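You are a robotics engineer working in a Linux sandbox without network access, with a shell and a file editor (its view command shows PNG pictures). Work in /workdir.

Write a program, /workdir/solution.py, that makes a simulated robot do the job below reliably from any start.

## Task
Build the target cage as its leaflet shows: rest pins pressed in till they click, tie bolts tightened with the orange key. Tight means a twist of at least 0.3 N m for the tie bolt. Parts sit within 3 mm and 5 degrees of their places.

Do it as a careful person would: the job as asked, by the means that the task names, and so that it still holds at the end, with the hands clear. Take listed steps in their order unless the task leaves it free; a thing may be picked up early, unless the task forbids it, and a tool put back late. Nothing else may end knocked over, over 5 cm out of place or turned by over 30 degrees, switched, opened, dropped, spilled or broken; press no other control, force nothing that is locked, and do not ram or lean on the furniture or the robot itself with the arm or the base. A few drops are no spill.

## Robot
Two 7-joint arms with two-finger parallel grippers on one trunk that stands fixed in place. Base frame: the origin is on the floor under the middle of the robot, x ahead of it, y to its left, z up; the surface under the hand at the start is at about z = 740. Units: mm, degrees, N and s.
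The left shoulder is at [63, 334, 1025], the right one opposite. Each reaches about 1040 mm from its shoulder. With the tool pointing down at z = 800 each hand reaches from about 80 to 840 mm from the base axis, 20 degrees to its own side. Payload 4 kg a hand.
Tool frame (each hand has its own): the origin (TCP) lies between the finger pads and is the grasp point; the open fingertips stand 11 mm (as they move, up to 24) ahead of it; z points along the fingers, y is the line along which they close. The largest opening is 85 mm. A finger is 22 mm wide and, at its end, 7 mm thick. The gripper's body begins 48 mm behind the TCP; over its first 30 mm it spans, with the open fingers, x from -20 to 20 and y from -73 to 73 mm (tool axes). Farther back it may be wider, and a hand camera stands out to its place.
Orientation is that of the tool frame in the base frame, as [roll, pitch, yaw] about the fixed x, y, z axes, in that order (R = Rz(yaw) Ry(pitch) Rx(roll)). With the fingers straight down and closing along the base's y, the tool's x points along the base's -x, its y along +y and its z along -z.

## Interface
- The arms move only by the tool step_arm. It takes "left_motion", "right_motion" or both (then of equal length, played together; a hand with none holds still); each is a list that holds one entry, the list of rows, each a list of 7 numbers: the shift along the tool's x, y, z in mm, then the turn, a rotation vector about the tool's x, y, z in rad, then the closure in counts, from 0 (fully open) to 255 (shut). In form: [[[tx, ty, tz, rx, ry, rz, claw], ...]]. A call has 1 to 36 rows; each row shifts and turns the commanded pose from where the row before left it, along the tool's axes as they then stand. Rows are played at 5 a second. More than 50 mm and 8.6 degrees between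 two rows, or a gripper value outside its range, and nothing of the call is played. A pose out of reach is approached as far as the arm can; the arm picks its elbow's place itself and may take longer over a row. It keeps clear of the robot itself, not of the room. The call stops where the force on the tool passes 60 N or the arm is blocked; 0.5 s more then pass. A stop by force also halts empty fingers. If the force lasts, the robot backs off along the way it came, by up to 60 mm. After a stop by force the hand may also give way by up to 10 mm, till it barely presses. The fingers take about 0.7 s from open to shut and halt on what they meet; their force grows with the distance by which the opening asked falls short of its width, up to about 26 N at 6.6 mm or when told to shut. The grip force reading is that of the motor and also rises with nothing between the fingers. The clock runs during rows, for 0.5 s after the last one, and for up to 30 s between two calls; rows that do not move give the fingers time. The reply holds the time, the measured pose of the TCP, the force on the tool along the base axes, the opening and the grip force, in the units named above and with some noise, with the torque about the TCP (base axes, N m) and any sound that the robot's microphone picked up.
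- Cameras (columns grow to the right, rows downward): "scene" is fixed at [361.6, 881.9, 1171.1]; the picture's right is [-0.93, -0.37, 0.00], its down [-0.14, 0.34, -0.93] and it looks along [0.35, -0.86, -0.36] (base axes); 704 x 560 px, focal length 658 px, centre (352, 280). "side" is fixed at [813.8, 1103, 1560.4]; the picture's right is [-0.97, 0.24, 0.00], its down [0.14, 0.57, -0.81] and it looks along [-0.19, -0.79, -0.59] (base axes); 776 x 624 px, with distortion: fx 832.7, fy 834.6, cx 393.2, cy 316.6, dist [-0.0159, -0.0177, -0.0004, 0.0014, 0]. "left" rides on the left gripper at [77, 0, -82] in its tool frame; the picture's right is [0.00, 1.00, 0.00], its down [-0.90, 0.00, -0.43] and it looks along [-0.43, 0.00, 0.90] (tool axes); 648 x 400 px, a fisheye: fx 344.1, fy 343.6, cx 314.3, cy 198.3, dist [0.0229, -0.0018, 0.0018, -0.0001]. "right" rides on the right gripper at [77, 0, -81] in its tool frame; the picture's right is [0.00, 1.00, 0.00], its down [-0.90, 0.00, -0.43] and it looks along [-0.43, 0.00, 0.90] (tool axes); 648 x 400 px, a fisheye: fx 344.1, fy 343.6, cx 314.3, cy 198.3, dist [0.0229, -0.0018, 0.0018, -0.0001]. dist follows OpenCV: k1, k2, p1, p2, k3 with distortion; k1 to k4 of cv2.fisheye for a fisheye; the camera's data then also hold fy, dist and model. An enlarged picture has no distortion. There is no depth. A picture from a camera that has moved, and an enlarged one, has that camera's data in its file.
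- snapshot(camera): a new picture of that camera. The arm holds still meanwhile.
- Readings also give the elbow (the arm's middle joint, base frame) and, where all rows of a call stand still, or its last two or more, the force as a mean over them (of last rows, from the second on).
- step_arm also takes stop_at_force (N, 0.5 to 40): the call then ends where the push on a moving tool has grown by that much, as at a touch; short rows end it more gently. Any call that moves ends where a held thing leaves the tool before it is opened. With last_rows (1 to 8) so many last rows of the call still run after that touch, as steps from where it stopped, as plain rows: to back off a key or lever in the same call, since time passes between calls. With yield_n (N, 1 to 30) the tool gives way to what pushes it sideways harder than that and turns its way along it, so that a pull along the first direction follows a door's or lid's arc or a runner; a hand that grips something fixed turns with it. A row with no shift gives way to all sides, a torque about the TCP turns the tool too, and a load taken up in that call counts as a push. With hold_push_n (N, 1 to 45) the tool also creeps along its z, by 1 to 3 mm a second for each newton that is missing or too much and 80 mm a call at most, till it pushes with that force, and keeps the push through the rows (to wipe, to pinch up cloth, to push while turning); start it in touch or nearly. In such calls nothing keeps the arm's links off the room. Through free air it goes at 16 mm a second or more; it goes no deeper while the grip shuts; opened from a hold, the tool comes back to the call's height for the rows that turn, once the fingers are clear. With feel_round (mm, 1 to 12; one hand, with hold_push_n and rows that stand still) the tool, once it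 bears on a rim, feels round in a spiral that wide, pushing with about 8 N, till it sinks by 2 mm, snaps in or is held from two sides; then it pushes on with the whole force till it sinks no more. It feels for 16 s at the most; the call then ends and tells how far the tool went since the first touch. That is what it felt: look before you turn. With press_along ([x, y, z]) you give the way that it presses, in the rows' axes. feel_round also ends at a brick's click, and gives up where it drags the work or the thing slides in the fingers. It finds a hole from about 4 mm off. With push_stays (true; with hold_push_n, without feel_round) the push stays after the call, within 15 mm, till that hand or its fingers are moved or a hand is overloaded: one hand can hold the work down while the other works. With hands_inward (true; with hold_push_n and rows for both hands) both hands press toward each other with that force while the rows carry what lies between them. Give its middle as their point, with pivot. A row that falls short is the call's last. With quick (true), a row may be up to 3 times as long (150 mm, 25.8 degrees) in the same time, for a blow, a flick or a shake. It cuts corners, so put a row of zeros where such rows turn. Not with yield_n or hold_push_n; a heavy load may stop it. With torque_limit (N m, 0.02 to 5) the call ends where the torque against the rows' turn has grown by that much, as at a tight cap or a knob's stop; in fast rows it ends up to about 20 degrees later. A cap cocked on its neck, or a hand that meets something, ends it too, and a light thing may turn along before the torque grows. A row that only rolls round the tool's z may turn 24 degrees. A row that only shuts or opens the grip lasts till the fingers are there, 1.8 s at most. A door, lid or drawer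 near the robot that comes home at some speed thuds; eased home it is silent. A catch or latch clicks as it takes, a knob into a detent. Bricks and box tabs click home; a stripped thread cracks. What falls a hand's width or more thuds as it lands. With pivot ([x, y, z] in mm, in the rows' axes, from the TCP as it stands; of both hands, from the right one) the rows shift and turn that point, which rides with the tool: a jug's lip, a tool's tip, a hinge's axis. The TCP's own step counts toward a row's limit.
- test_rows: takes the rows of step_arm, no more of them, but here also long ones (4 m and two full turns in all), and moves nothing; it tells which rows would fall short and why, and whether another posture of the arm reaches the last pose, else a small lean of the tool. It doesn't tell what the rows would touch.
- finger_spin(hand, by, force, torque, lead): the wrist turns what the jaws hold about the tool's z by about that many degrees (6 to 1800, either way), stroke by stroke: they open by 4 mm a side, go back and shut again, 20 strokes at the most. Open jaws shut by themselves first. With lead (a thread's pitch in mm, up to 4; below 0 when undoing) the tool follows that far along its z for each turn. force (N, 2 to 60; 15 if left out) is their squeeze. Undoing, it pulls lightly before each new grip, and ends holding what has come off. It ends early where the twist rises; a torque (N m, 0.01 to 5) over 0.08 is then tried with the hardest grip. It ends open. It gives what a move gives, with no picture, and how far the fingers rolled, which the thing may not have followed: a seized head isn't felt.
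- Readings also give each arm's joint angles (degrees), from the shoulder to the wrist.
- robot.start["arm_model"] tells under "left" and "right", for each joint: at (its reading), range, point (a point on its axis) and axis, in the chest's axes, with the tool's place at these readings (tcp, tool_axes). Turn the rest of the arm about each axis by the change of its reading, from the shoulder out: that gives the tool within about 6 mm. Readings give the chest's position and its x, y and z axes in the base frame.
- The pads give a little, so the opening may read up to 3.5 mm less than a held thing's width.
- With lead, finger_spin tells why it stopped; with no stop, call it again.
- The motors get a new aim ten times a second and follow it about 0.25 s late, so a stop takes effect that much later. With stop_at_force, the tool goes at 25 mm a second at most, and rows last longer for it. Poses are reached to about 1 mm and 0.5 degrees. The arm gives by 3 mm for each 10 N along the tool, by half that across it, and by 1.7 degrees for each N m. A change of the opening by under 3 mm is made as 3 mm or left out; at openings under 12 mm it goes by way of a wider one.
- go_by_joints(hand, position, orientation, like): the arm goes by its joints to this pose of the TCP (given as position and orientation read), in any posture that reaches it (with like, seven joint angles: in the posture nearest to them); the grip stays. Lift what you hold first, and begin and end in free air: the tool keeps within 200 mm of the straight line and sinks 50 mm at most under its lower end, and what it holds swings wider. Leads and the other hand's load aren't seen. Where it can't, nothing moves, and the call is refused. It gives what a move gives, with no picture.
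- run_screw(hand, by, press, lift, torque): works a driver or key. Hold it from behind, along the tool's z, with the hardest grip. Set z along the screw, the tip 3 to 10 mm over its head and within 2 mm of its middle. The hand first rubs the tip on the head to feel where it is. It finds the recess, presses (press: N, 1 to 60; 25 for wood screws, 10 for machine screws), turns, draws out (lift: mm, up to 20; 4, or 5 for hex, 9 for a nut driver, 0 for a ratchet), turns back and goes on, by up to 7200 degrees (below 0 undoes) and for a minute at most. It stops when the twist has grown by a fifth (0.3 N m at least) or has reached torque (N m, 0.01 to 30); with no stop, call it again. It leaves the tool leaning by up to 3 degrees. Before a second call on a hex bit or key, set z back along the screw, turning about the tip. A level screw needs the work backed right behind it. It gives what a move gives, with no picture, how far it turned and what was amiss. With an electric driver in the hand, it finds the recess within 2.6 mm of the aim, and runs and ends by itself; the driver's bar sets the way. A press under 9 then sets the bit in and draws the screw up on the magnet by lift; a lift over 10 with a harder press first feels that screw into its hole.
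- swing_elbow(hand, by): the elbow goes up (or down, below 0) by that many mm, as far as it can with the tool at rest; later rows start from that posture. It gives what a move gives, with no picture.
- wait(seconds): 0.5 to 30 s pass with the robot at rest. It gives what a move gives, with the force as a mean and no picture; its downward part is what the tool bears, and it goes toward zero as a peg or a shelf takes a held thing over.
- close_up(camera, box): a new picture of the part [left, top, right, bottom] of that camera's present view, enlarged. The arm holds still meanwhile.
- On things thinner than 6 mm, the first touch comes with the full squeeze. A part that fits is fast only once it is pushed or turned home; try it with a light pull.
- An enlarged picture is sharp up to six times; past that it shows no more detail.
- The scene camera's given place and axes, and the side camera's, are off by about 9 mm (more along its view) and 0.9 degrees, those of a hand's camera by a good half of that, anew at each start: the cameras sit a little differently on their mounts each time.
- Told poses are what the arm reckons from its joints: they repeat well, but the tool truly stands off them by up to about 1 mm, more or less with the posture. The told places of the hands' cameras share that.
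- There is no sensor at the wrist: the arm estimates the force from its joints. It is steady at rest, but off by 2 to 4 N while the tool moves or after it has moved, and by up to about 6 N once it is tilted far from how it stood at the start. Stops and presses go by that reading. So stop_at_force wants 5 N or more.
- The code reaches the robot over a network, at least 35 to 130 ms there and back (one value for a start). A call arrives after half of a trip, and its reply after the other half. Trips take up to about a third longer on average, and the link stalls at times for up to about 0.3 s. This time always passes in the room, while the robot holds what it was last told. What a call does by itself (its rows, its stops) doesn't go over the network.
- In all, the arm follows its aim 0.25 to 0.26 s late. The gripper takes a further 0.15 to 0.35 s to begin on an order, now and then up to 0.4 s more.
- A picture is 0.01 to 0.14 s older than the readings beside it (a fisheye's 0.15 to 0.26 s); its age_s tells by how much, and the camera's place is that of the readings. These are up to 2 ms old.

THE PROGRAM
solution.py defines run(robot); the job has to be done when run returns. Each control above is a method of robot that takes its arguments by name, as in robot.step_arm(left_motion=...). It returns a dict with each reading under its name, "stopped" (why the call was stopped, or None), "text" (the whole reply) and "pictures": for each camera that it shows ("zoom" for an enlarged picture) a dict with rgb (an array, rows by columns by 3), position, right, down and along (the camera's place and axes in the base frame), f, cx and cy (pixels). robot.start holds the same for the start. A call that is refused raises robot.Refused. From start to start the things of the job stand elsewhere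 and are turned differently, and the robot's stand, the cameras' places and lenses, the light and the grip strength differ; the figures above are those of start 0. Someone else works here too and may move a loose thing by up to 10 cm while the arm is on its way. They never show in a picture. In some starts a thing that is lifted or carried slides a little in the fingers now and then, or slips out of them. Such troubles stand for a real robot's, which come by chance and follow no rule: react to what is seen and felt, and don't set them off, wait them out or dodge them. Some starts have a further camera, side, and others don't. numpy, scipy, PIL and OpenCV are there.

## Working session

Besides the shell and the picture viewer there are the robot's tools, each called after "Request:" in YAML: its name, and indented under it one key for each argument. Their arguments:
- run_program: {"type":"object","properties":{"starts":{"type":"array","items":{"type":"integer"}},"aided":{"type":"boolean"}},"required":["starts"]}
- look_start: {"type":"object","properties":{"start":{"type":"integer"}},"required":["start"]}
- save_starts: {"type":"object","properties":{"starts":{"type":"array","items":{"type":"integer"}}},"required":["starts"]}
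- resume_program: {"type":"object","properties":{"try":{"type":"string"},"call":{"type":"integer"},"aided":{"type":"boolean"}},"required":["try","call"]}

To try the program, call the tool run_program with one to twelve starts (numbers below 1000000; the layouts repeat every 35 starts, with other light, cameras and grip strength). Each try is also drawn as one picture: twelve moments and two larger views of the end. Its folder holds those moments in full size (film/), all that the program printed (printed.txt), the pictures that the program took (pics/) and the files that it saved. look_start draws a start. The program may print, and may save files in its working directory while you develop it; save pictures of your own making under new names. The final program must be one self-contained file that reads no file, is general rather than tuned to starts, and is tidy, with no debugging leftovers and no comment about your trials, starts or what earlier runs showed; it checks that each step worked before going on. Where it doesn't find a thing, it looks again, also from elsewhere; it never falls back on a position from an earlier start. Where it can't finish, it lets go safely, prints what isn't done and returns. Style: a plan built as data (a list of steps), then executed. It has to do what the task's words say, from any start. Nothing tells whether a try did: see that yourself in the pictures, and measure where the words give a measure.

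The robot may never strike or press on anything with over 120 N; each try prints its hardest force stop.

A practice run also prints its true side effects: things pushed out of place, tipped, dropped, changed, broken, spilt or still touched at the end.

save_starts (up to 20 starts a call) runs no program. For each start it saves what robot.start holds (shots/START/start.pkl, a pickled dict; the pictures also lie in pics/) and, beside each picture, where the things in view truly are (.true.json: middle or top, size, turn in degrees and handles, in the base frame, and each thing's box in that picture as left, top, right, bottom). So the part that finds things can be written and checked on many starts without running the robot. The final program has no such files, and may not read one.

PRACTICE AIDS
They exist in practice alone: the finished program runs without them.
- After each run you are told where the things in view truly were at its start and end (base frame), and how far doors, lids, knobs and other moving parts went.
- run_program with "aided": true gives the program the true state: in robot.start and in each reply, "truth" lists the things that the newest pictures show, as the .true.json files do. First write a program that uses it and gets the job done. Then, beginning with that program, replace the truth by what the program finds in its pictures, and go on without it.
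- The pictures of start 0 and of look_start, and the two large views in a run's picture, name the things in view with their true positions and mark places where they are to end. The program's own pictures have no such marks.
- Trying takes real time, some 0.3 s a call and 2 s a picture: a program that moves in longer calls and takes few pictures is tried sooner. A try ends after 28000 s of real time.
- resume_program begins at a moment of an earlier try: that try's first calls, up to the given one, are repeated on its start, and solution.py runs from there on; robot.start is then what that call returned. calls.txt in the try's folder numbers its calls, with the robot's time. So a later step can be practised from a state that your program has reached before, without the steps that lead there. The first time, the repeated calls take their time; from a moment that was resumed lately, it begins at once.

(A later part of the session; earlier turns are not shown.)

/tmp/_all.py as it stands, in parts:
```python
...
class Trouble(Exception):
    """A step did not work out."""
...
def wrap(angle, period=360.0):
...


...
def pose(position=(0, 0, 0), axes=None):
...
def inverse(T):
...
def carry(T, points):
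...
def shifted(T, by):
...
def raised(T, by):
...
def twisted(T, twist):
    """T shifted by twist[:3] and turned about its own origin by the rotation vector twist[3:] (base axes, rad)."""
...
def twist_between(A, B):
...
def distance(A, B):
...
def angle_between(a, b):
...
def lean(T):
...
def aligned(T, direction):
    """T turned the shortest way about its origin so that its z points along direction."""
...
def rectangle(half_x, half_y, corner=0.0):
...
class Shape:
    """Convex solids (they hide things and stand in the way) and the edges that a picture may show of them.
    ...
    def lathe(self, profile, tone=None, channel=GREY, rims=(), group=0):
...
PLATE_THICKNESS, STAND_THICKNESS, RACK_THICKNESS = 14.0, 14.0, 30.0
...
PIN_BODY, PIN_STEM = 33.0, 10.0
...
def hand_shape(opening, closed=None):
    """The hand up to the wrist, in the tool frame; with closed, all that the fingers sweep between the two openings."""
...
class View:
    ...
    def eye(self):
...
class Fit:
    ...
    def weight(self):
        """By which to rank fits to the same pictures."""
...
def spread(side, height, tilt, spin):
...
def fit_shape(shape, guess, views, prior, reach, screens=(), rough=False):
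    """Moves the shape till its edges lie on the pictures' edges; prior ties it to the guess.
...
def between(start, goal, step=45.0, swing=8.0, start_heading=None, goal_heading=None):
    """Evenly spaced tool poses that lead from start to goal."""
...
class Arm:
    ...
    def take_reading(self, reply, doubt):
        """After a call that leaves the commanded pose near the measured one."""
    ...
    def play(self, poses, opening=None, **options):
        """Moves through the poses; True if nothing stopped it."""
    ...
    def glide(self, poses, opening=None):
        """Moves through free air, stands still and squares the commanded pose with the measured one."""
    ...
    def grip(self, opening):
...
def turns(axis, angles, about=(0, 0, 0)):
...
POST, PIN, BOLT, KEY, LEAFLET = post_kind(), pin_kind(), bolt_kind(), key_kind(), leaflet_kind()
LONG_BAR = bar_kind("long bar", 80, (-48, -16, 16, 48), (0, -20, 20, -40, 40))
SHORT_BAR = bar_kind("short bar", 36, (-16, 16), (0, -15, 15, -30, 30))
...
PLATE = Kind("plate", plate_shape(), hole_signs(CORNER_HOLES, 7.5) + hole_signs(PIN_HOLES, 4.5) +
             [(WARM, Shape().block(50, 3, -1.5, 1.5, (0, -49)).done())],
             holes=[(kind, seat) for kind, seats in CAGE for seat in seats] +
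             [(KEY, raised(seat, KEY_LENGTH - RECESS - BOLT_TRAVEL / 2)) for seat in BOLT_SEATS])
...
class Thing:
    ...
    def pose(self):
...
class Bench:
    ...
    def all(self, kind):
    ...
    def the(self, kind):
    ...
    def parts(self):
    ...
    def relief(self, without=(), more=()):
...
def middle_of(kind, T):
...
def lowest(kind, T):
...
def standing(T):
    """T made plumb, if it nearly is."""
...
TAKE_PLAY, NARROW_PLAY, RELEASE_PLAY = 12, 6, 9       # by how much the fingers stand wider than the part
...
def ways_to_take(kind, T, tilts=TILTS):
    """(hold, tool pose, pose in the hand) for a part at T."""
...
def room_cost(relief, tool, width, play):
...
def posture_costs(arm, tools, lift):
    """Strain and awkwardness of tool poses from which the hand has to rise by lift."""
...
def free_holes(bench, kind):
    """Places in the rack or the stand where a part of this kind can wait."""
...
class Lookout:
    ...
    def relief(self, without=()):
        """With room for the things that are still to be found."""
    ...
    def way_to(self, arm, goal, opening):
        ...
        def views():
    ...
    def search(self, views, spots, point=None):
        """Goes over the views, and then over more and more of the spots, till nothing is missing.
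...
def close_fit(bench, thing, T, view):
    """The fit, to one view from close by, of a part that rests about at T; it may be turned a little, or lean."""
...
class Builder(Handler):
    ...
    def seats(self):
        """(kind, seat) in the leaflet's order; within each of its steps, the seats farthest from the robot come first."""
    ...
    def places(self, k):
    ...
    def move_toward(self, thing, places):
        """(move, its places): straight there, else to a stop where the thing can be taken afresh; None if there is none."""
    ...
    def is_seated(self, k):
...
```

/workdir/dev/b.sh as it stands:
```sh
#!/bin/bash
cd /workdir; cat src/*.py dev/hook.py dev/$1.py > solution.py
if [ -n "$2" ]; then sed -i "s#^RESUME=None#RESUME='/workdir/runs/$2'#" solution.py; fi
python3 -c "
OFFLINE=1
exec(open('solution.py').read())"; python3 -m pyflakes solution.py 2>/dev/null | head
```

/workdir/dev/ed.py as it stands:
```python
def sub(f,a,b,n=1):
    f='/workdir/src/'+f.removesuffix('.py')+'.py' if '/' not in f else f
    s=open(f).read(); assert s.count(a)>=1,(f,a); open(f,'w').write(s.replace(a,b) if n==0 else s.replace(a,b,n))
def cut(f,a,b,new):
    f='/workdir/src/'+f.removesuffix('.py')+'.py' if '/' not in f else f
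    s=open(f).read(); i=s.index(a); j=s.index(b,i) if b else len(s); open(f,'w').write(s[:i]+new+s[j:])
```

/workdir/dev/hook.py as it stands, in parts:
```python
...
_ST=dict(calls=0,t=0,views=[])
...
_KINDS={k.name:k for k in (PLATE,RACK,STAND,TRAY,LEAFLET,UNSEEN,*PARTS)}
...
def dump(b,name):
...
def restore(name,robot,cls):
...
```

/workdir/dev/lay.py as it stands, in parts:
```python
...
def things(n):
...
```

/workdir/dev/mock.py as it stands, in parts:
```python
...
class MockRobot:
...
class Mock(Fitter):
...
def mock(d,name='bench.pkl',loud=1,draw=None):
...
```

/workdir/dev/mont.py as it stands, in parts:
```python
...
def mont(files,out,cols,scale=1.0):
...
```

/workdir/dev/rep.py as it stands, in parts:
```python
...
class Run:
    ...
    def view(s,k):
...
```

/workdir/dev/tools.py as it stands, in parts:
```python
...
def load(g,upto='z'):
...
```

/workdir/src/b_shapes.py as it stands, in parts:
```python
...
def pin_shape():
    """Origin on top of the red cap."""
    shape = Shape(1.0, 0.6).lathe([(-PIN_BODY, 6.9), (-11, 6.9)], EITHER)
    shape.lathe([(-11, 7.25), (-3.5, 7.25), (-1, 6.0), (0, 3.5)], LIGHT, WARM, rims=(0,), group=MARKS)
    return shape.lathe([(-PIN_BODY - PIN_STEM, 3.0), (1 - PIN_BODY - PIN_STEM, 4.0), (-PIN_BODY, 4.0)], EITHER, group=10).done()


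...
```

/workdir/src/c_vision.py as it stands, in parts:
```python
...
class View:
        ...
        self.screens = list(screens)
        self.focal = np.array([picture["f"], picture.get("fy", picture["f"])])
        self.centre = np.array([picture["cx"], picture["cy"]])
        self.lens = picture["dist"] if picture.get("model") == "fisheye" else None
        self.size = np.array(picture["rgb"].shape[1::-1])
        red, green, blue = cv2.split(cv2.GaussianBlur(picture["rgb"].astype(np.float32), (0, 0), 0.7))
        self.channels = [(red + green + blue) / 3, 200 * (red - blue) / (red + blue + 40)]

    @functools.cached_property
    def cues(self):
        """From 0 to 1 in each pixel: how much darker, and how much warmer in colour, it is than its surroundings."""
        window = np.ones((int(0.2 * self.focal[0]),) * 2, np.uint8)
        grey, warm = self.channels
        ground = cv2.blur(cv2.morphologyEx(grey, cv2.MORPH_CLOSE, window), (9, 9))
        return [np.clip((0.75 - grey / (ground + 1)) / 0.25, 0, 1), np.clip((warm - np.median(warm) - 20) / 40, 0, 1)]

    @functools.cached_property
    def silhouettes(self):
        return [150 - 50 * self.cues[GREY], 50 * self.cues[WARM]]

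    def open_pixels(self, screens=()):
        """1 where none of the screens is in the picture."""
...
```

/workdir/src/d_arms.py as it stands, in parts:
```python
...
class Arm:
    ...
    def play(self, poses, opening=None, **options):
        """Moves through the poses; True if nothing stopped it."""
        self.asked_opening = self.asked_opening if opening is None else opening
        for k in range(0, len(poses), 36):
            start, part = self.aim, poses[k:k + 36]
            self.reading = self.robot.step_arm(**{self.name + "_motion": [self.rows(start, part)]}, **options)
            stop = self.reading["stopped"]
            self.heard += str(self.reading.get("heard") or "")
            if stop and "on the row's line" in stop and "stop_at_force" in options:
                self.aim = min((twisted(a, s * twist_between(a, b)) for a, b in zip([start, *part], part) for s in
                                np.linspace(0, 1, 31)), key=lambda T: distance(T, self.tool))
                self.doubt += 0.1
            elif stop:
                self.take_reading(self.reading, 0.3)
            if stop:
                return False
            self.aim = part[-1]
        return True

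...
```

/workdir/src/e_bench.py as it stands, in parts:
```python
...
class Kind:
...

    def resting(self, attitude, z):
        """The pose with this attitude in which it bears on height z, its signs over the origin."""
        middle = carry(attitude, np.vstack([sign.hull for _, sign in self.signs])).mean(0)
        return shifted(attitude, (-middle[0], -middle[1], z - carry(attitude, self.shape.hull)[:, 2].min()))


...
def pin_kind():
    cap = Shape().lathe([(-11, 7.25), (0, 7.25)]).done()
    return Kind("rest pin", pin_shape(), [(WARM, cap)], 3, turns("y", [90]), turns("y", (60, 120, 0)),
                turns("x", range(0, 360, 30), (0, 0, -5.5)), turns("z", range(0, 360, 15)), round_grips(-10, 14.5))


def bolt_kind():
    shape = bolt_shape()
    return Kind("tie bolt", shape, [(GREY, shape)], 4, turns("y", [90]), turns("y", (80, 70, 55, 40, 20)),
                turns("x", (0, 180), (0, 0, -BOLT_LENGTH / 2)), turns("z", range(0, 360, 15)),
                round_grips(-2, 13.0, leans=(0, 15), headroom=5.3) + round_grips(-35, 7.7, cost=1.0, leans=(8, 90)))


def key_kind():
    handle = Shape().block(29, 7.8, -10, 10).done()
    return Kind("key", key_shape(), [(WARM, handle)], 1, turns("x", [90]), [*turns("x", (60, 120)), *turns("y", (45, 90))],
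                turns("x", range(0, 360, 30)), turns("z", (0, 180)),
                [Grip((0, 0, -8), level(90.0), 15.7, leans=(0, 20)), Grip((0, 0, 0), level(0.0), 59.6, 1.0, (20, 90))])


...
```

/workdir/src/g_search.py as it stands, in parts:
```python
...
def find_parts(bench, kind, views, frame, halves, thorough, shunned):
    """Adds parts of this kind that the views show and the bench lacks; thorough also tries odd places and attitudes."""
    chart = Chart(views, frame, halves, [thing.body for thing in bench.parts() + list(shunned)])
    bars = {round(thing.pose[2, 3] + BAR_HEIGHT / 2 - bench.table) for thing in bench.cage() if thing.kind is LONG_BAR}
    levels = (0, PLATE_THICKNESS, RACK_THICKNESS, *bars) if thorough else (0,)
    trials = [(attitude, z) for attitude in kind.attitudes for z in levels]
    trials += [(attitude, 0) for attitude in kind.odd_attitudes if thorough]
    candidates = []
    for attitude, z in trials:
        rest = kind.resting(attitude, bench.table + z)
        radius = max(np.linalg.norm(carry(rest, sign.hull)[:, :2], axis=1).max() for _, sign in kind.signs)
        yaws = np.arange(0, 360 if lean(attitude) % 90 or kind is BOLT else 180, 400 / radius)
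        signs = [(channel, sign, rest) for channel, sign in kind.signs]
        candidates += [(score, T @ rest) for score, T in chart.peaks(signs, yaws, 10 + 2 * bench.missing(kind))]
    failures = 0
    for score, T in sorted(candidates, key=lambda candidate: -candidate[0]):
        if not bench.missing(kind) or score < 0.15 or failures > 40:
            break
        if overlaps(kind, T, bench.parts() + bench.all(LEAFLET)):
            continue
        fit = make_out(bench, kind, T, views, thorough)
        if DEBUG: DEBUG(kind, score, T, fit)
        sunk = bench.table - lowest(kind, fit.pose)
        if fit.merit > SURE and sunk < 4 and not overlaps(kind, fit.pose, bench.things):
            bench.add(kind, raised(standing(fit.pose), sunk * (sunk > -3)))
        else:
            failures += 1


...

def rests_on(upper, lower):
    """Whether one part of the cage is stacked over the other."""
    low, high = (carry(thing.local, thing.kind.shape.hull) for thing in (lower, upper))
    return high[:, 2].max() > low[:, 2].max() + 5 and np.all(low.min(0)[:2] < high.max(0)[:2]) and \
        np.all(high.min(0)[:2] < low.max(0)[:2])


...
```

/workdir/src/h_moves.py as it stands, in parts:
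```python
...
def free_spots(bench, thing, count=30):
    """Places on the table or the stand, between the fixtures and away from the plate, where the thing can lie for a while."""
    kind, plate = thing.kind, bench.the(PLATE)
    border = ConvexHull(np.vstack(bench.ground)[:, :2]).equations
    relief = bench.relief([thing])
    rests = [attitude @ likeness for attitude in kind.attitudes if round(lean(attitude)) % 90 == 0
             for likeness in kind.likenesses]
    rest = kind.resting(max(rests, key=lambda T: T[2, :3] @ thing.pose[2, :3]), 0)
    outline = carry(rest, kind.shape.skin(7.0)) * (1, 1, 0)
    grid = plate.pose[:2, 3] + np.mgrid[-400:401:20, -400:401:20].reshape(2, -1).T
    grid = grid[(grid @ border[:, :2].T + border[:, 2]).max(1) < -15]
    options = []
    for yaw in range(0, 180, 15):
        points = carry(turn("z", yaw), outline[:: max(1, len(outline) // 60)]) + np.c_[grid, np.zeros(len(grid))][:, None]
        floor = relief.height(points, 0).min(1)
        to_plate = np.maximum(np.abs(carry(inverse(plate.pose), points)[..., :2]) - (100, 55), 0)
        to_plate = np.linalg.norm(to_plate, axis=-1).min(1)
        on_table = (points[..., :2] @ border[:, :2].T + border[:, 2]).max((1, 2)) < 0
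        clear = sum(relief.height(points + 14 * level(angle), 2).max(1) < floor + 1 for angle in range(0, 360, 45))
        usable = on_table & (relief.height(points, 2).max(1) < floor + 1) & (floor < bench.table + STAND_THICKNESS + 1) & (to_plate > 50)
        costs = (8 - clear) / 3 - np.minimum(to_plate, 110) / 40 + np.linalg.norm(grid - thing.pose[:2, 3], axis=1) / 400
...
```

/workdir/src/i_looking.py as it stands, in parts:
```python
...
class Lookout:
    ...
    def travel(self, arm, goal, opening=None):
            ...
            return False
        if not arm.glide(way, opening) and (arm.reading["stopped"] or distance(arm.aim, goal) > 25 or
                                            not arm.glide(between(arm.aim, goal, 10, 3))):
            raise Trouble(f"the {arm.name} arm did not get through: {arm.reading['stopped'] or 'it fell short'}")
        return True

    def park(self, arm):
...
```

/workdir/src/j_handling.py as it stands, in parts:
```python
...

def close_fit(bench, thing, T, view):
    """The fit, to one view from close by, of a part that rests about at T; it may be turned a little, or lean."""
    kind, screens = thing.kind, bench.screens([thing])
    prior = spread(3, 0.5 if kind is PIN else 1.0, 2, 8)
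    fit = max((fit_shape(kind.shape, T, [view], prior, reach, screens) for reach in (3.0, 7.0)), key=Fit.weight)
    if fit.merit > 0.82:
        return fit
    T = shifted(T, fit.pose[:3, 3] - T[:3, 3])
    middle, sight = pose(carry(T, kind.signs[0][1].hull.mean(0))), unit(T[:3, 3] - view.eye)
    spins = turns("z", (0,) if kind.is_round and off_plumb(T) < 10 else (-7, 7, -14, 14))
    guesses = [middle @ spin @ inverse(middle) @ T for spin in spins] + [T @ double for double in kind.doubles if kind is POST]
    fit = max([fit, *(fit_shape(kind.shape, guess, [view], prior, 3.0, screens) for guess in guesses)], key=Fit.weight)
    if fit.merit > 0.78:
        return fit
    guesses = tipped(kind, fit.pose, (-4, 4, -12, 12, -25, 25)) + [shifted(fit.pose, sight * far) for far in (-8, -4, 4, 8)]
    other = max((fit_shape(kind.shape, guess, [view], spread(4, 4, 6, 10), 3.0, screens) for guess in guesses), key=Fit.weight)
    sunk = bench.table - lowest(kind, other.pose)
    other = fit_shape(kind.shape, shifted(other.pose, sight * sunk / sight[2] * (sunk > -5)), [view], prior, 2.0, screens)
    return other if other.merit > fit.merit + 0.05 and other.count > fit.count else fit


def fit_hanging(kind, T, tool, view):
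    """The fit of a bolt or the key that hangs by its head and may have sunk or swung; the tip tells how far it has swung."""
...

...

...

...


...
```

```bash
cd /workdir/dev && python3 -c "import mujoco; print(mujoco.__version__)"; cat > p.py <<'EOF'
from ed import *
# settle lying parts
sub('e_bench','''3, turns("y", [90]), turns("y", (60, 120, 0)),''','''3, turns("y", [89.1]), turns("y", (60, 120, 0)),''')
sub('e_bench','''4, turns("y", [90]), turns("y", (80, 70''','''4, turns("y", [87.1]), turns("y", (80, 70''')
sub('e_bench','''1, turns("x", [90]), [*turns("x", (60, 120))''','''1, turns("x", [86.7]), [*turns("x", (60, 110))''')
sub('e_bench','''    def resting(self, attitude, z):''','''    @functools.cached_property
    def rests(self):
        """All the attitudes in which it rests on a level face."""
        return [attitude @ likeness for attitude in self.attitudes if abs(wrap(lean(attitude), 90)) < 5 for likeness in self.likenesses]

    def resting(self, attitude, z):''')
sub('h_moves','''    rests = [attitude @ likeness for attitude in kind.attitudes if round(lean(attitude)) % 90 == 0
             for likeness in kind.likenesses]
    rest = kind.resting(max(rests,''','''    rest = kind.resting(max(kind.rests,''')
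sub('g_search','''360 if lean(attitude) % 90 or kind is BOLT else 180''','''360 if lean(attitude) % 90 else 180''')
sub('g_search','''def rests_on(upper''','''def settled(bench, kind, T):
    """T as the part would rest on the table or on a fixture's top, if it nearly does."""
    up = min((rest[2, :3] for rest in kind.rests), key=lambda up: angle_between(up, T[2, :3]))
    if angle_between(up, T[2, :3]) > 11:
        return T
    middle = pose(carry(T, kind.signs[0][1].hull.mean(0)))
    T = middle @ inverse(aligned(np.eye(4), T[:3, :3] @ up)) @ inverse(middle) @ T
    sunk = min((bench.table + z - lowest(kind, T) for z in (0, PLATE_THICKNESS, RACK_THICKNESS)), key=abs)
    return raised(T, sunk * (abs(sunk) < 4))


def rests_on(upper''')
sub('j_handling','''    prior = spread(3, 0.5 if kind is PIN else 1.0, 2, 8)
    fit = max((fit_shape(kind.shape, T, [view], prior, reach, screens) for reach in (3.0, 7.0)), key=Fit.weight)
    if fit.merit > 0.82:
        return fit
''','''    pin_in_hole = kind is PIN and thing.holder is not None
    prior = spread(3, 0.2, 0.1, 8) if pin_in_hole else spread(3, 0.5 if kind is PIN else 1.0, 2, 8)
    starts = [T] if thing.holder else [settled(bench, kind, T), T]
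    fit = max((fit_shape(kind.shape, start, [view], prior, reach, screens) for start in starts for reach in (3.0, 7.0)), key=Fit.weight)
    if fit.merit > (0.6 if pin_in_hole else 0.82):
        return fit
''')
sub('d_arms','''            elif stop:
                self.take_reading(self.reading, 0.3)
''','''            elif stop:
                self.take_reading(self.reading, 0.3)
            if stop and self.load and "left the tool" in stop:
                raise Trouble(f"the {self.load.kind.name} has slipped out of the fingers")
''')
sub('i_looking','''        if not arm.glide(way, opening) and (arm.reading["stopped"] or distance(arm.aim, goal) > 25 or
                                            not arm.glide(between(arm.aim, goal, 10, 3))):
            raise Trouble(f"the {arm.name} arm did not get through: {arm.reading['stopped'] or 'it fell short'}")
        return True
''','''        there = arm.glide(way, opening)
        if not there and not arm.reading["stopped"] and distance(arm.aim, goal) < 25:
            there = arm.glide(between(arm.aim, goal, 10, 3))
        if arm.reading["stopped"]:
            raise Trouble(f"the {arm.name} arm did not get through: {arm.reading['stopped']}")
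        return there
''')
EOF
python3 p.py; cd ..; dev/b.sh e9; cat > dev/t61.py <<'EOF'
# replay all pin 'take' fits with the new close_fit
from rep import *
from rep import _ST,_KINDS
import rep
for d in sorted(glob.glob('/workdir/runs/02[34]_start*')):
    name=os.path.basename(d); r=Run(name); fits=list(_ST['fits']); views=r.views
    cks=sorted(int(f[2:-4]) for f in glob.glob('ck*.pkl',root_dir=d))
    for n,k,nm,T in fits:
        if k=='take' and nm=='rest pin':
            c=max(c for c in cks if c<=views[n][4]); b=restore(d+f'/ck{c}.pkl',None,Fitter).bench
            th=min(b.all(PIN),key=lambda t:distance(t.pose,T)); rep.DEBUG=None
            f=close_fit(b,th,th.pose,r.view(n))
            if abs(lean(T)-lean(f.pose))>1.5 or f.merit<.75 or not th.holder: print(name,n,th.holder and th.holder.kind.name,'old lean %.1f z %.1f new lean %.1f z %.1f merit %.2f %d'%(lean(T),T[2,3],lean(f.pose),f.pose[2,3],f.merit,f.count))
EOF
cd dev; python3 t61.py
```

```text
3.10.0
023_start36 39 rack old lean 0.5 z 799.3 new lean 0.0 z 799.3 merit 0.72 35
023_start36 100 None old lean 89.4 z 759.4 new lean 89.2 z 758.8 merit 0.96 136
023_start36 108 None old lean 83.7 z 747.9 new lean 83.7 z 747.9 merit 0.84 110
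023_start36 116 None old lean 89.4 z 744.6 new lean 89.2 z 744.8 merit 0.92 127
023_start37 41 rack old lean 4.3 z 804.3 new lean 0.0 z 802.3 merit 0.78 38Traceback (most recent call last):
  File "/workdir/dev/t61.py", line 10, in <module>
    c=max(c for c in cks if c<=views[n][4]); b=restore(d+f'/ck{c}.pkl',None,Fitter).bench
ValueError: max() iterable argument is empty
```

```bash
cd /workdir/dev; sed -i 's/c=max(c for c in cks if c<=views\[n\]\[4\])/c=max([c for c in cks if c<=views[n][4]] or cks[:1])/' t61.py; python3 t61.py 2>&1 | tail -n +6; python3 t27.py 2 0.7 023_start36:108,109
```

```text
Traceback (most recent call last):
  File "/workdir/dev/t61.py", line 10, in <module>
    c=max([c for c in cks if c<=views[n][4]] or cks[:1]); b=restore(d+f'/ck{c}.pkl',None,Fitter).bench
ValueError: max() iterable argument is empty
108 rest pin 1495.3 [532.8  38.1 747.9] lean 83.7 [-92. -10.  -0.] left
109 rest pin 1224.0 [511.8  78.6 757.8] lean 92.5 [105. -16.   0.] left
```

View /workdir/v/a.png

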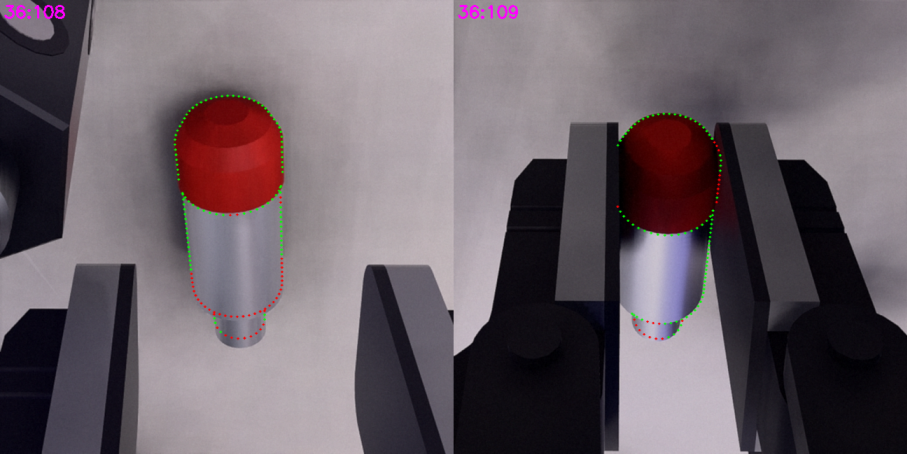

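```bash
cd /workdir/dev && cat > p.py <<'EOF'
from ed import *
cut('j_handling','def close_fit(','    T = shifted(T, fit.pose[:3, 3] - T[:3, 3])','''def free_fit(bench, kind, T, view, screens):
    """The fit, to one view from close by, of a part that rests about at T; it may be turned a little, or lean."""
    prior = spread(3, 0.5 if kind is PIN else 1.0, 2, 8)
    fit = max((fit_shape(kind.shape, T, [view], prior, reach, screens) for reach in (3.0, 7.0)), key=Fit.weight)
    if fit.merit > 0.82:
        return fit
''')
sub('j_handling','''def fit_hanging(''','''def close_fit(bench, thing, T, view):
    """As free_fit, but a pin in its hole stands plumb, and a loose part lies flat unless the view speaks against it."""
    kind, screens = thing.kind, bench.screens([thing])

    def fit_flat(T, reach):
        return fit_shape(kind.shape, T, [view], spread(3, 0.2, 0.1, 8), reach, screens)

    if kind is PIN and thing.holder:
        fit = max((fit_flat(T, reach) for reach in (3.0, 7.0)), key=Fit.weight)
        if fit.merit > 0.6:
            return fit
    fit = free_fit(bench, kind, T, view, screens)
    flat = settled(bench, kind, fit.pose)
    if flat is None or thing.holder:
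        return fit
    flat = fit_flat(flat, 3.0)
    return flat if flat.weight() > 0.95 * fit.weight() else fit


def fit_hanging(''')
cut('g_search','def settled(','def rests_on(upper','''def settled(bench, kind, T):
    """T as the part would rest on the table or on a fixture's top; None if it is far from that."""
    up = min((rest[2, :3] for rest in kind.rests), key=lambda up: angle_between(up, T[2, :3]))
    middle = pose(carry(T, kind.signs[0][1].hull.mean(0)))
    flat = middle @ inverse(aligned(np.eye(4), T[:3, :3] @ up)) @ inverse(middle) @ T
    sunk = min((bench.table + z - lowest(kind, flat) for z in (0, PLATE_THICKNESS, RACK_THICKNESS)), key=abs)
    return raised(flat, sunk) if angle_between(up, T[2, :3]) < 12 and abs(sunk) < 5 else None


''')
EOF
python3 p.py; cat > t61.py <<'EOF'
# replay all 'take' fits with the new close_fit
from rep import *
from rep import _ST,_KINDS
import rep
for d in sorted(glob.glob('/workdir/runs/'+sys.argv[1])):
    name=os.path.basename(d); r=Run(name); fits=list(_ST.get('fits',[])); views=r.views
    cks=sorted(int(f[2:-4]) for f in glob.glob('ck*.pkl',root_dir=d))
    for n,k,nm,T in fits:
        if k=='take' and cks:
            c=max([c for c in cks if c<=views[n][4]] or cks[:1]); b=restore(d+f'/ck{c}.pkl',None,Fitter).bench
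            th=min(b.all(_KINDS[nm]),key=lambda t:distance(t.pose,T)); rep.DEBUG=None
            if th.holder and nm!='rest pin': continue
            f=close_fit(b,th,th.pose,r.view(n))
            if abs(lean(T)-lean(f.pose))>2 or f.merit<.7 or distance(T,f.pose)>1.6 or (nm=='rest pin' and not th.holder): print(name[4:],n,nm,th.holder and th.holder.kind.name,'old lean %.1f z %.1f new lean %.1f z %.1f merit %.2f %d moved %.1f'%(lean(T),T[2,3],lean(f.pose),f.pose[2,3],f.merit,f.count,distance(T,f.pose)))
EOF
(python3 t61.py '023_start*' > /tmp/o1 2>&1 & python3 t61.py '024_start*' > /tmp/o2 2>&1; wait); cat /tmp/o1 /tmp/o2
```

```text
start36 100 rest pin None old lean 89.4 z 759.4 new lean 89.1 z 758.7 merit 0.96 136 moved 0.9
start36 108 rest pin None old lean 83.7 z 747.9 new lean 89.1 z 744.7 merit 0.89 124 moved 3.6
start36 116 rest pin None old lean 89.4 z 744.6 new lean 89.1 z 744.7 merit 0.92 127 moved 0.1
start37 41 rest pin rack old lean 4.3 z 804.3 new lean 0.0 z 802.3 merit 0.78 38 moved 2.0
start59 69 long bar None old lean 0.1 z 749.5 new lean 0.0 z 747.4 merit 1.00 259 moved 2.0
start69 18 short bar None old lean 0.1 z 748.5 new lean 0.0 z 747.8 merit 0.02 12 moved 0.6
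start11 34 rest pin rack old lean 3.9 z 804.8 new lean 0.0 z 803.4 merit 0.75 36 moved 1.4
start11 123 long bar None old lean 25.1 z 753.2 new lean 25.1 z 753.2 merit 0.23 102 moved 0.0
start13 186 key None old lean 59.2 z 824.6 new lean 59.2 z 824.6 merit 0.01 10 moved 0.2
start21 41 rest pin None old lean 93.3 z 763.4 new lean 89.1 z 761.6 merit 0.95 131 moved 2.8
start21 92 long bar None old lean 4.9 z 749.1 new lean 0.0 z 748.2 merit 0.94 295 moved 1.1
start22 34 rest pin rack old lean 10.6 z 801.9 new lean 0.0 z 802.3 merit 0.62 32 moved 1.2
start22 58 rest pin None old lean 91.8 z 760.0 new lean 91.8 z 760.0 merit 0.78 94 moved 0.0
start22 180 tie bolt None old lean 86.1 z 751.8 new lean 87.1 z 750.0 merit 0.96 235 moved 1.9
start22 188 tie bolt None old lean 86.9 z 751.8 new lean 87.1 z 750.0 merit 0.89 240 moved 2.4
start23 82 post None old lean 0.4 z 773.3 new lean 0.0 z 769.3 merit 0.92 189 moved 4.2
start4 39 rest pin rack old lean 10.5 z 802.7 new lean 0.0 z 803.3 merit 0.65 33 moved 1.3
start4 76 rest pin None old lean 92.4 z 777.8 new lean 89.1 z 777.5 merit 0.96 124 moved 0.9
start8 61 long bar None old lean 0.1 z 748.0 new lean 0.1 z 748.0 merit 0.00 4 moved 0.0
```

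```bash
cd /workdir; grep -h "|v82\] take" runs/024_start23/log.txt | cut -c1-170; grep -h "|v69\] take" runs/023_start59/log.txt| cut -c1-170; grep -h "|v18[08]\] take" runs/024_start22/log.txt| cut -c1-170;  grep -h "|v92\] take" runs/024_start21/log.txt| cut -c1-170; cd dev; python3 t27.py 4 0.55 024_start22:58 024_start23:82 024_start11:123 024_start8:61
```

```text
[1042|  42|t469|c338|v82] take post right 15.0 0.92 178 [-0.99, 0.87, -0.24, -0.39, 0.07, -0.63] | err [1.3, 1.1, 3.3] 85.0 0
[ 641|  40|t408|c290|v69] take long bar left 25.0 0.85 228 [-0.84, -0.69, -0.4, 0.04, -0.12, 0.03] | err [0.4, -0.3, 1.5] -81.0 0
[2462|  88|t1046|c739|v180] take tie bolt right 15.0 0.95 234 [-0.12, -0.06, -0.19, 0.18, -0.0, -0.28]
[2561|  94|t1127|c788|v188] take tie bolt right -25.0 0.83 242 [0.06, 0.31, -0.22, -0.62, -0.03, 0.06]
[1151|  69|t528|c363|v92] take long bar left 15.0 0.93 301 [-0.17, -0.51, -0.62, 0.01, 2.84, -0.1] | err [0.9, -0.7, 1.1] -90.0 0
58 rest pin 1355.5 [631.1 -99.6 760. ] lean 91.8 [143. -35.   0.] right
82 post 1450.4 [376.3 223.1 773.3] lean 0.4 [86. 15. -0.] right
123 long bar 486.4 [493.6 -18.  753.2] lean 25.1 [-100.   25.   -0.] left
61 long bar 444.5 [427.6  -7.5 748. ] lean 0.1 [-81.  25.   0.] left
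```

View /workdir/v/a.png

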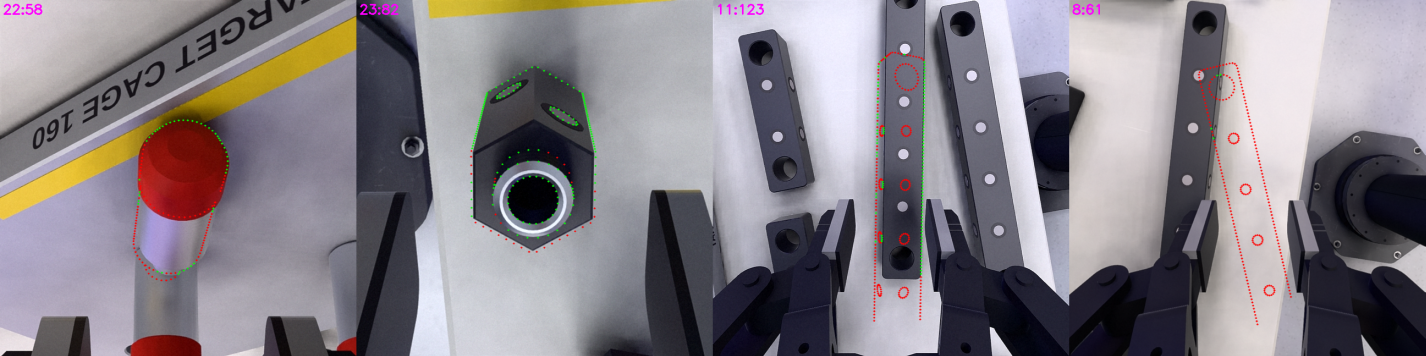

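```bash
cd /workdir/dev && cat > p.py <<'EOF'
from ed import *
sub('j_handling','flat.weight() > 0.95 * fit.weight()','flat.weight() > 0.9 * fit.weight()')
sub('b_shapes','shape = Shape(1.0, 0.6).lathe([(-PIN_BODY','shape = Shape(0.7, 0.6).lathe([(-PIN_BODY')
EOF
python3 p.py; cat > phys.py <<'EOF'
"""My own rough physics model of the bench, for dropping and shoving parts offline."""
from mock import *
import mujoco
DENS={'key':(1300,7800),'tie bolt':(7800,)*3}
def _q(T): return Rotation.from_matrix(T[:3,:3]).as_quat()[[3,0,1,2]]
def _s(a): return ' '.join('%.6g'%x for x in np.ravel(a))
def scene(bench,free,paddle=None):
    meshes,bodies={},''
    def geoms(name,shape,dens=None,extra=''):
        out=''
        for i,c in enumerate(shape.corners):
            n=f'{name}{i}'.replace(' ','_'); meshes[n]=f'<mesh name="{n}" vertex="{_s(c/1000)}"/>'
            out+=f'<geom type="mesh" mesh="{n}" density="{dens[i] if dens else 2700}" {extra}/>'
        return out
    for t in list(free)+[t for t in bench.things if t not in free]:
        T=t.pose; g=geoms(t.kind.name,t.kind.shape,DENS.get(t.kind.name))
        bodies+=f'<body pos="{_s(T[:3,3]/1000)}" quat="{_s(_q(T))}">{"<freejoint/>" if t in free else ""}{g}</body>'
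    if paddle is not None: bodies+=f'<body mocap="true" pos="0 0 3">{geoms("hand",paddle)}</body>'
    xml=f'''<mujoco><option timestep="0.001" cone="elliptic"/><default><geom friction="0.5 0.002 0.00008" condim="6" solref="0.005 1"/></default>
    <asset>{"".join(meshes.values())}</asset><worldbody><geom type="plane" size="3 3 1" pos="0 0 {bench.table/1000}"/>{bodies}</worldbody></mujoco>'''
    m=mujoco.MjModel.from_xml_string(xml); return m,mujoco.MjData(m)
def _T(d,k=0): q=d.qpos[7*k:7*k+7]; return pose(q[:3]*1000,Rotation.from_quat(q[[4,5,6,3]]).as_matrix())
def drop(bench,thing,vel,rng):
    m,d=scene(bench,[thing]); d.qvel[:3]=vel/1000; d.qvel[3:]=rng.normal(0,3,3)
    for k in range(40):
        mujoco.mj_step(m,d,100)
        if k>6 and np.abs(d.qvel).max()<0.02: break
    thing.pose=_T(d)
def shove(bench,thing,poses,opening):
    m,d=scene(bench,[thing],hand_shape(round(opening))); worst=0
    for a,b in zip(poses,poses[1:]):
        n=int(distance(a,b)/25*200)+1; tw=twist_between(a,b)
        for s in np.arange(n)/n:
            T=twisted(a,s*tw); d.mocap_pos[0]=T[:3,3]/1000; d.mocap_quat[0]=_q(T); mujoco.mj_step(m,d,5)
            f=np.zeros(6); tot=0
            for c in range(d.ncon):
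                if m.nbody-1 in m.geom_bodyid[d.contact[c].geom]: mujoco.mj_contactForce(m,d,c,f); tot+=f[0]
            worst=0.9*worst+0.1*tot
            if worst>10: break
        if worst>10: break
    d.mocap_pos[0]=(0,0,3); mujoco.mj_step(m,d,800); thing.pose=_T(d); return worst>10
EOF
cat > t62.py <<'EOF'
# make drop cases: /tmp/drops/NAME.pkl
from phys import *
os.makedirs('/tmp/drops',exist_ok=True)
class Dropper(Mock):
    def travel(s,arm,goal,opening=None):
        if arm.load and s.record:
            way=s.way_to(arm,goal,arm.opening)
            if way:
                th=arm.load; keep=th.local,th.holder
                for rep_ in range(2 if th.kind in(POST,SHORT_BAR,LONG_BAR) else 2):
                    k=int(s.rng.integers(min(3,len(way)-2),min(12,len(way)-1))) if len(way)>3 else 0
                    th.pose=raised(way[k]@arm.held,-10); vel=(way[min(k+1,len(way)-1)]-way[k])[:3,3]*5
                    drop(s.bench,th,vel,s.rng); th.pose=standing(th.pose)
                    load,arm.load=arm.load,None; stops=th.stops
                    dump(s,f'/tmp/drops/{s.tag}_{s.count:02d}_{th.kind.name.split()[-1]}_{s.bench.things.index(th)}.pkl'); s.count+=1
                    arm.load=load; th.local,th.holder=keep
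        return Mock.travel(s,arm,goal,opening)
import mock as M
for d in sys.argv[1:]:
    Dropper.record=True; Dropper.rng=np.random.default_rng(1); Dropper.tag=d.split('start')[1]; Dropper.count=0
    M.Mock,old=Dropper,M.Mock
    M.mock(d,'first',loud=0); M.Mock=old
EOF
ls ../runs | awk -F_start '{n=$2%35; a[n]=$0} END{for(i=0;i<35;i++) printf "%s ", a[i]}'; for d in ../runs/02[0-4]*; do ls $d/ck*.pkl >/dev/null 2>&1 || echo "no ck $d"; done
```

```text
023_start35 023_start36 023_start37 023_start38 024_start4 020_start5 020_start6 021_start7 024_start8 023_start44 024_start10 024_start11 021_start12 024_start13 024_start14 020_start15 024_start16 023_start52 020_start18 024_start19 020_start20 024_start21 024_start22 024_start23 023_start59 020_start25 024_start26  023_start63     023_start68 023_start69 no ck ../runs/020_start25
no ck ../runs/022_start1
no ck ../runs/023_start52
no ck ../runs/023_start63
no ck ../runs/024_start16
```

```bash
cd /workdir/dev; time (python3 t62.py 023_start35 023_start36 023_start37 023_start38 024_start4 020_start5 020_start6 021_start7 024_start8 023_start44 024_start11 021_start12 024_start13 > /tmp/o1 2>&1 & python3 t62.py 024_start14 020_start15 020_start17 020_start18 024_start19 020_start20 024_start21 024_start22 024_start23 023_start59 024_start26 023_start68 023_start69 > /tmp/o2 2>&1; wait); cat /tmp/o1 /tmp/o2 | cut -c1-150; ls /tmp/drops | wc -l
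```

```text
023_start35 ok moves 21 slides [[-106, 56, 0], [106, -56, 0]] worst 3.4 cpu 29 slowest 7
023_start36 ok moves 21 slides [[-183, -67, 0], [183, 67, 0]] worst 3.0 cpu 32 slowest 6
023_start37 ok moves 21 slides [[-147, -31, 0], [147, 31, 0]] worst 2.9 cpu 18 slowest 4
023_start38 ok moves 21 slides [[-205, -44, 0], [205, 44, 0]] worst 1.4 cpu 14 slowest 3
024_start4 ok moves 21 slides [[-147, -31, 0], [147, 31, 0]] worst 1.5 cpu 15 slowest 3
020_start5 ok moves 21 slides [[-103, 22, 0], [103, -22, 0]] worst 3.2 cpu 17 slowest 5
020_start6 ok moves 22 slides [[-73, 16, 0], [73, -16, 0]] worst 1.5 cpu 15 slowest 4
021_start7 ok moves 23 slides [] worst 2.9 cpu 17 slowest 4
024_start8 ok moves 20 slides [[-209, 15, 0], [209, -15, 0]] worst 1.1 cpu 14 slowest 3
023_start44 ok moves 20 slides [[-66, -35, 0], [66, 35, 0]] worst 1.7 cpu 13 slowest 3
024_start11 ok moves 21 slides [[-132, -28, 0], [132, 28, 0]] worst 1.6 cpu 15 slowest 3
021_start12 ok moves 21 slides [] worst 1.9 cpu 16 slowest 3
024_start13 ok moves 20 slides [[-239, -17, 0], [239, 17, 0]] worst 1.2 cpu 13 slowest 3
024_start14 ok moves 21 slides [[-90, 6, 0], [90, -6, 0]] worst 1.8 cpu 15 slowest 3
020_start15 ok moves 21 slides [[-141, -51, 0], [141, 51, 0]] worst 1.6 cpu 14 slowest 4
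020_start17 ok moves 23 slides [[-132, 28, 0], [132, -28, 0]] worst 1.7 cpu 18 slowest 3
020_start18 ok moves 20 slides [[-132, -28, 0], [132, 28, 0]] worst 1.9 cpu 24 slowest 5
024_start19 ok moves 20 slides [[-150, -10, 0], [150, 10, 0]] worst 0.8 cpu 14 slowest 3
020_start20 ok moves 21 slides [[-141, -51, 0], [141, 51, 0]] worst 1.7 cpu 15 slowest 4
024_start21 ok moves 20 slides [[-113, -41, 0], [113, 41, 0]] worst 1.8 cpu 14 slowest 3
024_start22 ok moves 21 slides [[-120, -8, 0], [120, 8, 0]] worst 0.9 cpu 15 slowest 4
024_start23 ok moves 20 slides [[-127, -46, 0], [127, 46, 0]] worst 0.9 cpu 14 slowest 3
023_start59 ok moves 22 slides [[-209, -15, 30], [209, 15, -30]] worst 5.1 cpu 21 slowest 3
024_start26 ok moves 21 slides [[-180, -13, 30], [180, 13, -30]] worst 1.9 cpu 21 slowest 4
023_start68 ok moves 21 slides [[-66, 35, 0], [66, -35, 0]] worst 1.7 cpu 14 slowest 3
023_start69 ok moves 22 slides [] worst 5.5 cpu 18 slowest 4
1300
real	3m54.066s
user	7m25.615s
sys	0m2.601s
```

```bash
cd /workdir/dev; cat > t63.py <<'EOF'
from phys import *
import collections,pickle
def case(f):
    m=restore(f,MockRobot(),Mock); m.loud,m.n,m.slides,m.costs,m.bad_takes=0,0,[],[],[]; rep.DEBUG=None
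    th=m.bench.things[int(f[:-4].split('_')[-1])]
    for a in m.arms: a.load=None; a.play([a.rest],85); a.held=np.eye(4)
    return m,th
def places_for(m,th):
    if th.kind is KEY: return free_holes(m.bench,KEY)
    return m.places(next(k for k in range(len(m.seats)) if m.seats[k][0] is th.kind and not m.is_seated(k)))
def where(m,th):
    c=middle_of(th.kind,th.pose); q=carry(inverse(m.bench.the(PLATE).pose),c)
    return 'on plate' if abs(q[0])<100 and abs(q[1])<55 else 'off'
if __name__=='__main__':
    fs=sorted(glob.glob('/tmp/drops/*.pkl')); i,n=int(sys.argv[1]),int(sys.argv[2]); out={}
    for f in fs[i::n]:
        m,th=case(f); t=time.process_time()
        takes=[w for w in ways_to_take(th.kind,th.pose)]
        try: r='ok' if m.move_toward(th,places_for(m,th)) else 'no way'
        except Trouble as e: r=str(e)
        if r!='ok':
            rel=m.bench.relief([th]); room=[w for w in takes if np.isfinite(room_cost(rel,w[1],w[0].grip.width,NARROW_PLAY))]
            reach=[w for w in room if any(np.isfinite(posture_costs(a,w[1][None],45)[0]) for a in m.usable)]
            r='no grip' if not takes else 'no room' if not room else 'no reach' if not reach else 'no onward'
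        out[f]=(th.kind.name,r,where(m,th),time.process_time()-t)
    pickle.dump(out,open(f'/tmp/res{i}.pkl','wb'))
EOF
cat > t64.py <<'EOF'
import pickle,collections,sys,glob
R={}
for f in sys.argv[1:]: R.update(pickle.load(open(f,'rb')))
for k in sorted({v[0] for v in R.values()}):
    V=[v for v in R.values() if v[0]==k]; print(k,len(V),dict(collections.Counter((v[1],v[2]) for v in V).most_common()),'max cpu %.0f'%max(v[3] for v in V))
EOF
time (python3 t63.py 0 3 > /tmp/o1 2>&1 & python3 t63.py 1 3 > /tmp/o2 2>&1; wait); cat /tmp/o1 /tmp/o2 | tail; python3 t64.py /tmp/res0.pkl /tmp/res1.pkl
```

```text
key 181 {('ok', 'off'): 85, ('no room', 'off'): 44, ('no grip', 'off'): 24, ('no grip', 'on plate'): 9, ('no room', 'on plate'): 9, ('ok', 'on plate'): 5, ('no onward', 'off'): 3, ('no reach', 'off'): 2} max cpu 1
long bar 70 {('no grip', 'on plate'): 19, ('no room', 'off'): 13, ('ok', 'on plate'): 13, ('ok', 'off'): 12, ('no grip', 'off'): 6, ('no onward', 'on plate'): 4, ('no onward', 'off'): 3} max cpu 0
post 282 {('ok', 'off'): 164, ('ok', 'on plate'): 41, ('no room', 'off'): 37, ('no room', 'on plate'): 18, ('no onward', 'off'): 12, ('no reach', 'off'): 10} max cpu 6
rest pin 104 {('no room', 'off'): 45, ('ok', 'on plate'): 28, ('ok', 'off'): 28, ('no onward', 'off'): 3} max cpu 1
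short bar 92 {('ok', 'off'): 42, ('ok', 'on plate'): 20, ('no onward', 'off'): 10, ('no room', 'off'): 10, ('no grip', 'off'): 5, ('no onward', 'on plate'): 3, ('no room', 'on plate'): 2} max cpu 0
tie bolt 138 {('no room', 'off'): 74, ('ok', 'off'): 32, ('no room', 'on plate'): 17, ('no reach', 'off'): 6, ('ok', 'on plate'): 5, ('no onward', 'off'): 4} max cpu 4
real	3m32.010s
user	6m55.647s
sys	0m1.935s
```

```bash
cd /workdir/dev; cat > t65.py <<'EOF'
from rep import *
import re
for d in sorted(glob.glob('/workdir/runs/0[12]*_start*')):
    if not os.path.exists(d+'/log.txt'): continue
    L=open(d+'/log.txt').read().split('\n'); cks=sorted(int(f[2:-4]) for f in glob.glob('ck*.pkl',root_dir=d))
    for i,l in enumerate(L):
        if 'TROUBLE' in l and ('left the tool' in l or 'left the fingers' in l):
            c=int(re.search(r'\|c(\d+)',l)[1]); row=re.search(r'row (\d+)',l)
            try:
                a=restore(d+'/ck%d.pkl'%max(k for k in cks if k<c),None,Fitter); b=restore(d+'/ck%d.pkl'%min(k for k in cks if k>c),None,Fitter)
            except Exception as e: continue
            gone=[t for t in a.bench.parts() if not any(u.kind is t.kind and distance(u.pose,t.pose)<8 for u in b.bench.parts())]
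            new=[t for t in b.bench.parts() if not any(u.kind is t.kind and distance(u.pose,t.pose)<8 for u in a.bench.parts())]
            print(os.path.basename(d)[1:],'row',row and row[1],[(t.kind.name,t.pose[:2,3].round().tolist()) for t in gone],'->',[(t.pose[:3,3].round().tolist(),round(lean(t.pose))) for t in new],'plate',a.home[:2,3].round())
EOF
python3 t65.py 2>&1 | cut -c1-170
```

```text
21_start33 row 4 [('short bar', [519.0, 206.0])] -> [([564.0, 207.0, 748.0], 0)] plate [638. 100.]
21_start7 row 4 [] -> [] plate [567. -36.]
23_start36 row 12 [('rest pin', [536.0, -231.0])] -> [([533.0, 40.0, 751.0], 78)] plate [714.  13.]
23_start36 row 4 [('post', [832.0, 258.0])] -> [([848.0, 343.0, 748.0], 90)] plate [714.  13.]
23_start36 row 6 [('post', [437.0, 158.0])] -> [([487.0, 109.0, 749.0], 91)] plate [714.  13.]
23_start37 row 17 [('post', [631.0, 96.0])] -> [([700.0, 102.0, 764.0], 85)] plate [665. -17.]
23_start38 row 13 [('post', [776.0, 229.0])] -> [([619.0, 294.0, 768.0], 90)] plate [694.  63.]
24_start11 row 4 [('long bar', [436.0, -44.0])] -> [([427.0, -44.0, 749.0], 0)] plate [671. -47.]
24_start11 row 4 [] -> [] plate [671. -47.]
24_start11 row 6 [('tie bolt', [613.0, -213.0])] -> [([723.0, 90.0, 781.0], 91)] plate [671. -47.]
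24_start13 row 10 [('post', [704.0, 353.0])] -> [([699.0, 187.0, 758.0], 70)] plate [701.  66.]
24_start13 row 6 [('post', [494.0, 340.0])] -> [([485.0, 278.0, 751.0], 90)] plate [701.  66.]
24_start14 row 8 [('post', [501.0, 349.0])] -> [([573.0, 272.0, 777.0], 0)] plate [637.  84.]
24_start14 row 7 [('short bar', [530.0, 23.0])] -> [([530.0, 12.0, 749.0], 0)] plate [637.  84.]
24_start21 row 11 [('rest pin', [480.0, -303.0])] -> [([627.0, 0.0, 763.0], 93)] plate [646. -30.]
24_start21 row 5 [('post', [574.0, 237.0])] -> [([650.0, 257.0, 752.0], 87)] plate [646. -30.]
24_start22 row None [('rest pin', [436.0, -324.0])] -> [([629.0, -100.0, 760.0], 92)] plate [680. -99.]
24_start22 row 5 [('tie bolt', [503.0, -41.0])] -> [([496.0, -23.0, 752.0], 86)] plate [680. -99.]
24_start23 row 4 [] -> [] plate [667. -30.]
24_start23 row 10 [('post', [395.0, 149.0])] -> [([504.0, 106.0, 769.0], 0)] plate [667. -30.]
24_start8 row 4 [('post', [465.0, 283.0])] -> [([492.0, 219.0, 751.0], 89)] plate [701. -18.]
24_start8 row 5 [('post', [492.0, 219.0])] -> [([427.0, 283.0, 751.0], 89)] plate [701. -18.]
24_start8 row 4 [('short bar', [445.0, 164.0])] -> [([436.0, 172.0, 748.0], 0)] plate [701. -18.]
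```

```bash
cd /workdir/dev; cat > t66.py <<'EOF'
from t63 import *
import random
def crop(m,th,label,tools=(),half=130,sc=1.25):
    b=m.bench; c=middle_of(th.kind,th.pose); n=int(2*half*sc); im=np.full((n,n,3),255,np.uint8)
    px=lambda P:np.c_[(half-(P[:,1]-c[1]))*sc,(half-(P[:,0]-c[0]))*sc].astype(np.int32)
    for t in sorted(b.things,key=lambda t:(t is th,t.pose[2,3])):
        for k in t.kind.shape.corners: cv2.polylines(im,[cv2.convexHull(px(carry(t.pose,k)))],True,(0,0,255) if t is th else (0,0,0) if t.kind.grips else (160,160,160),1+(t is th))
    for T,w in tools:
        for k in hand_shape(round(w)).corners[:6]: cv2.polylines(im,[cv2.convexHull(px(carry(T,k)))],True,(255,100,0),1)
    cv2.putText(im,label,(3,14),0,.45,(160,0,160),1); cv2.putText(im,'%.0f %.0f z%.0f lean %.0f'%(*c[:2],c[2]-b.table,lean(th.pose)),(3,n-6),0,.45,(160,0,160),1); cv2.rectangle(im,(0,0),(n-1,n-1),(0,0,0),1); return im
if __name__=='__main__':
    R={}
    for f in sys.argv[3:]: R.update(pickle.load(open(f,'rb')))
    fs=[f for f,v in R.items() if v[1]!='ok' and v[0].split()[-1] in sys.argv[1].split(',')]; random.seed(0); random.shuffle(fs)
    mont([crop(*case(f),os.path.basename(f)[:-4]+' '+R[f][1][:30]) for f in fs[:int(sys.argv[2])]],'/workdir/v/a.png',6,1)
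EOF
python3 t66.py post,pin 24 /tmp/res[01].pkl
```

```text
(no output)
```

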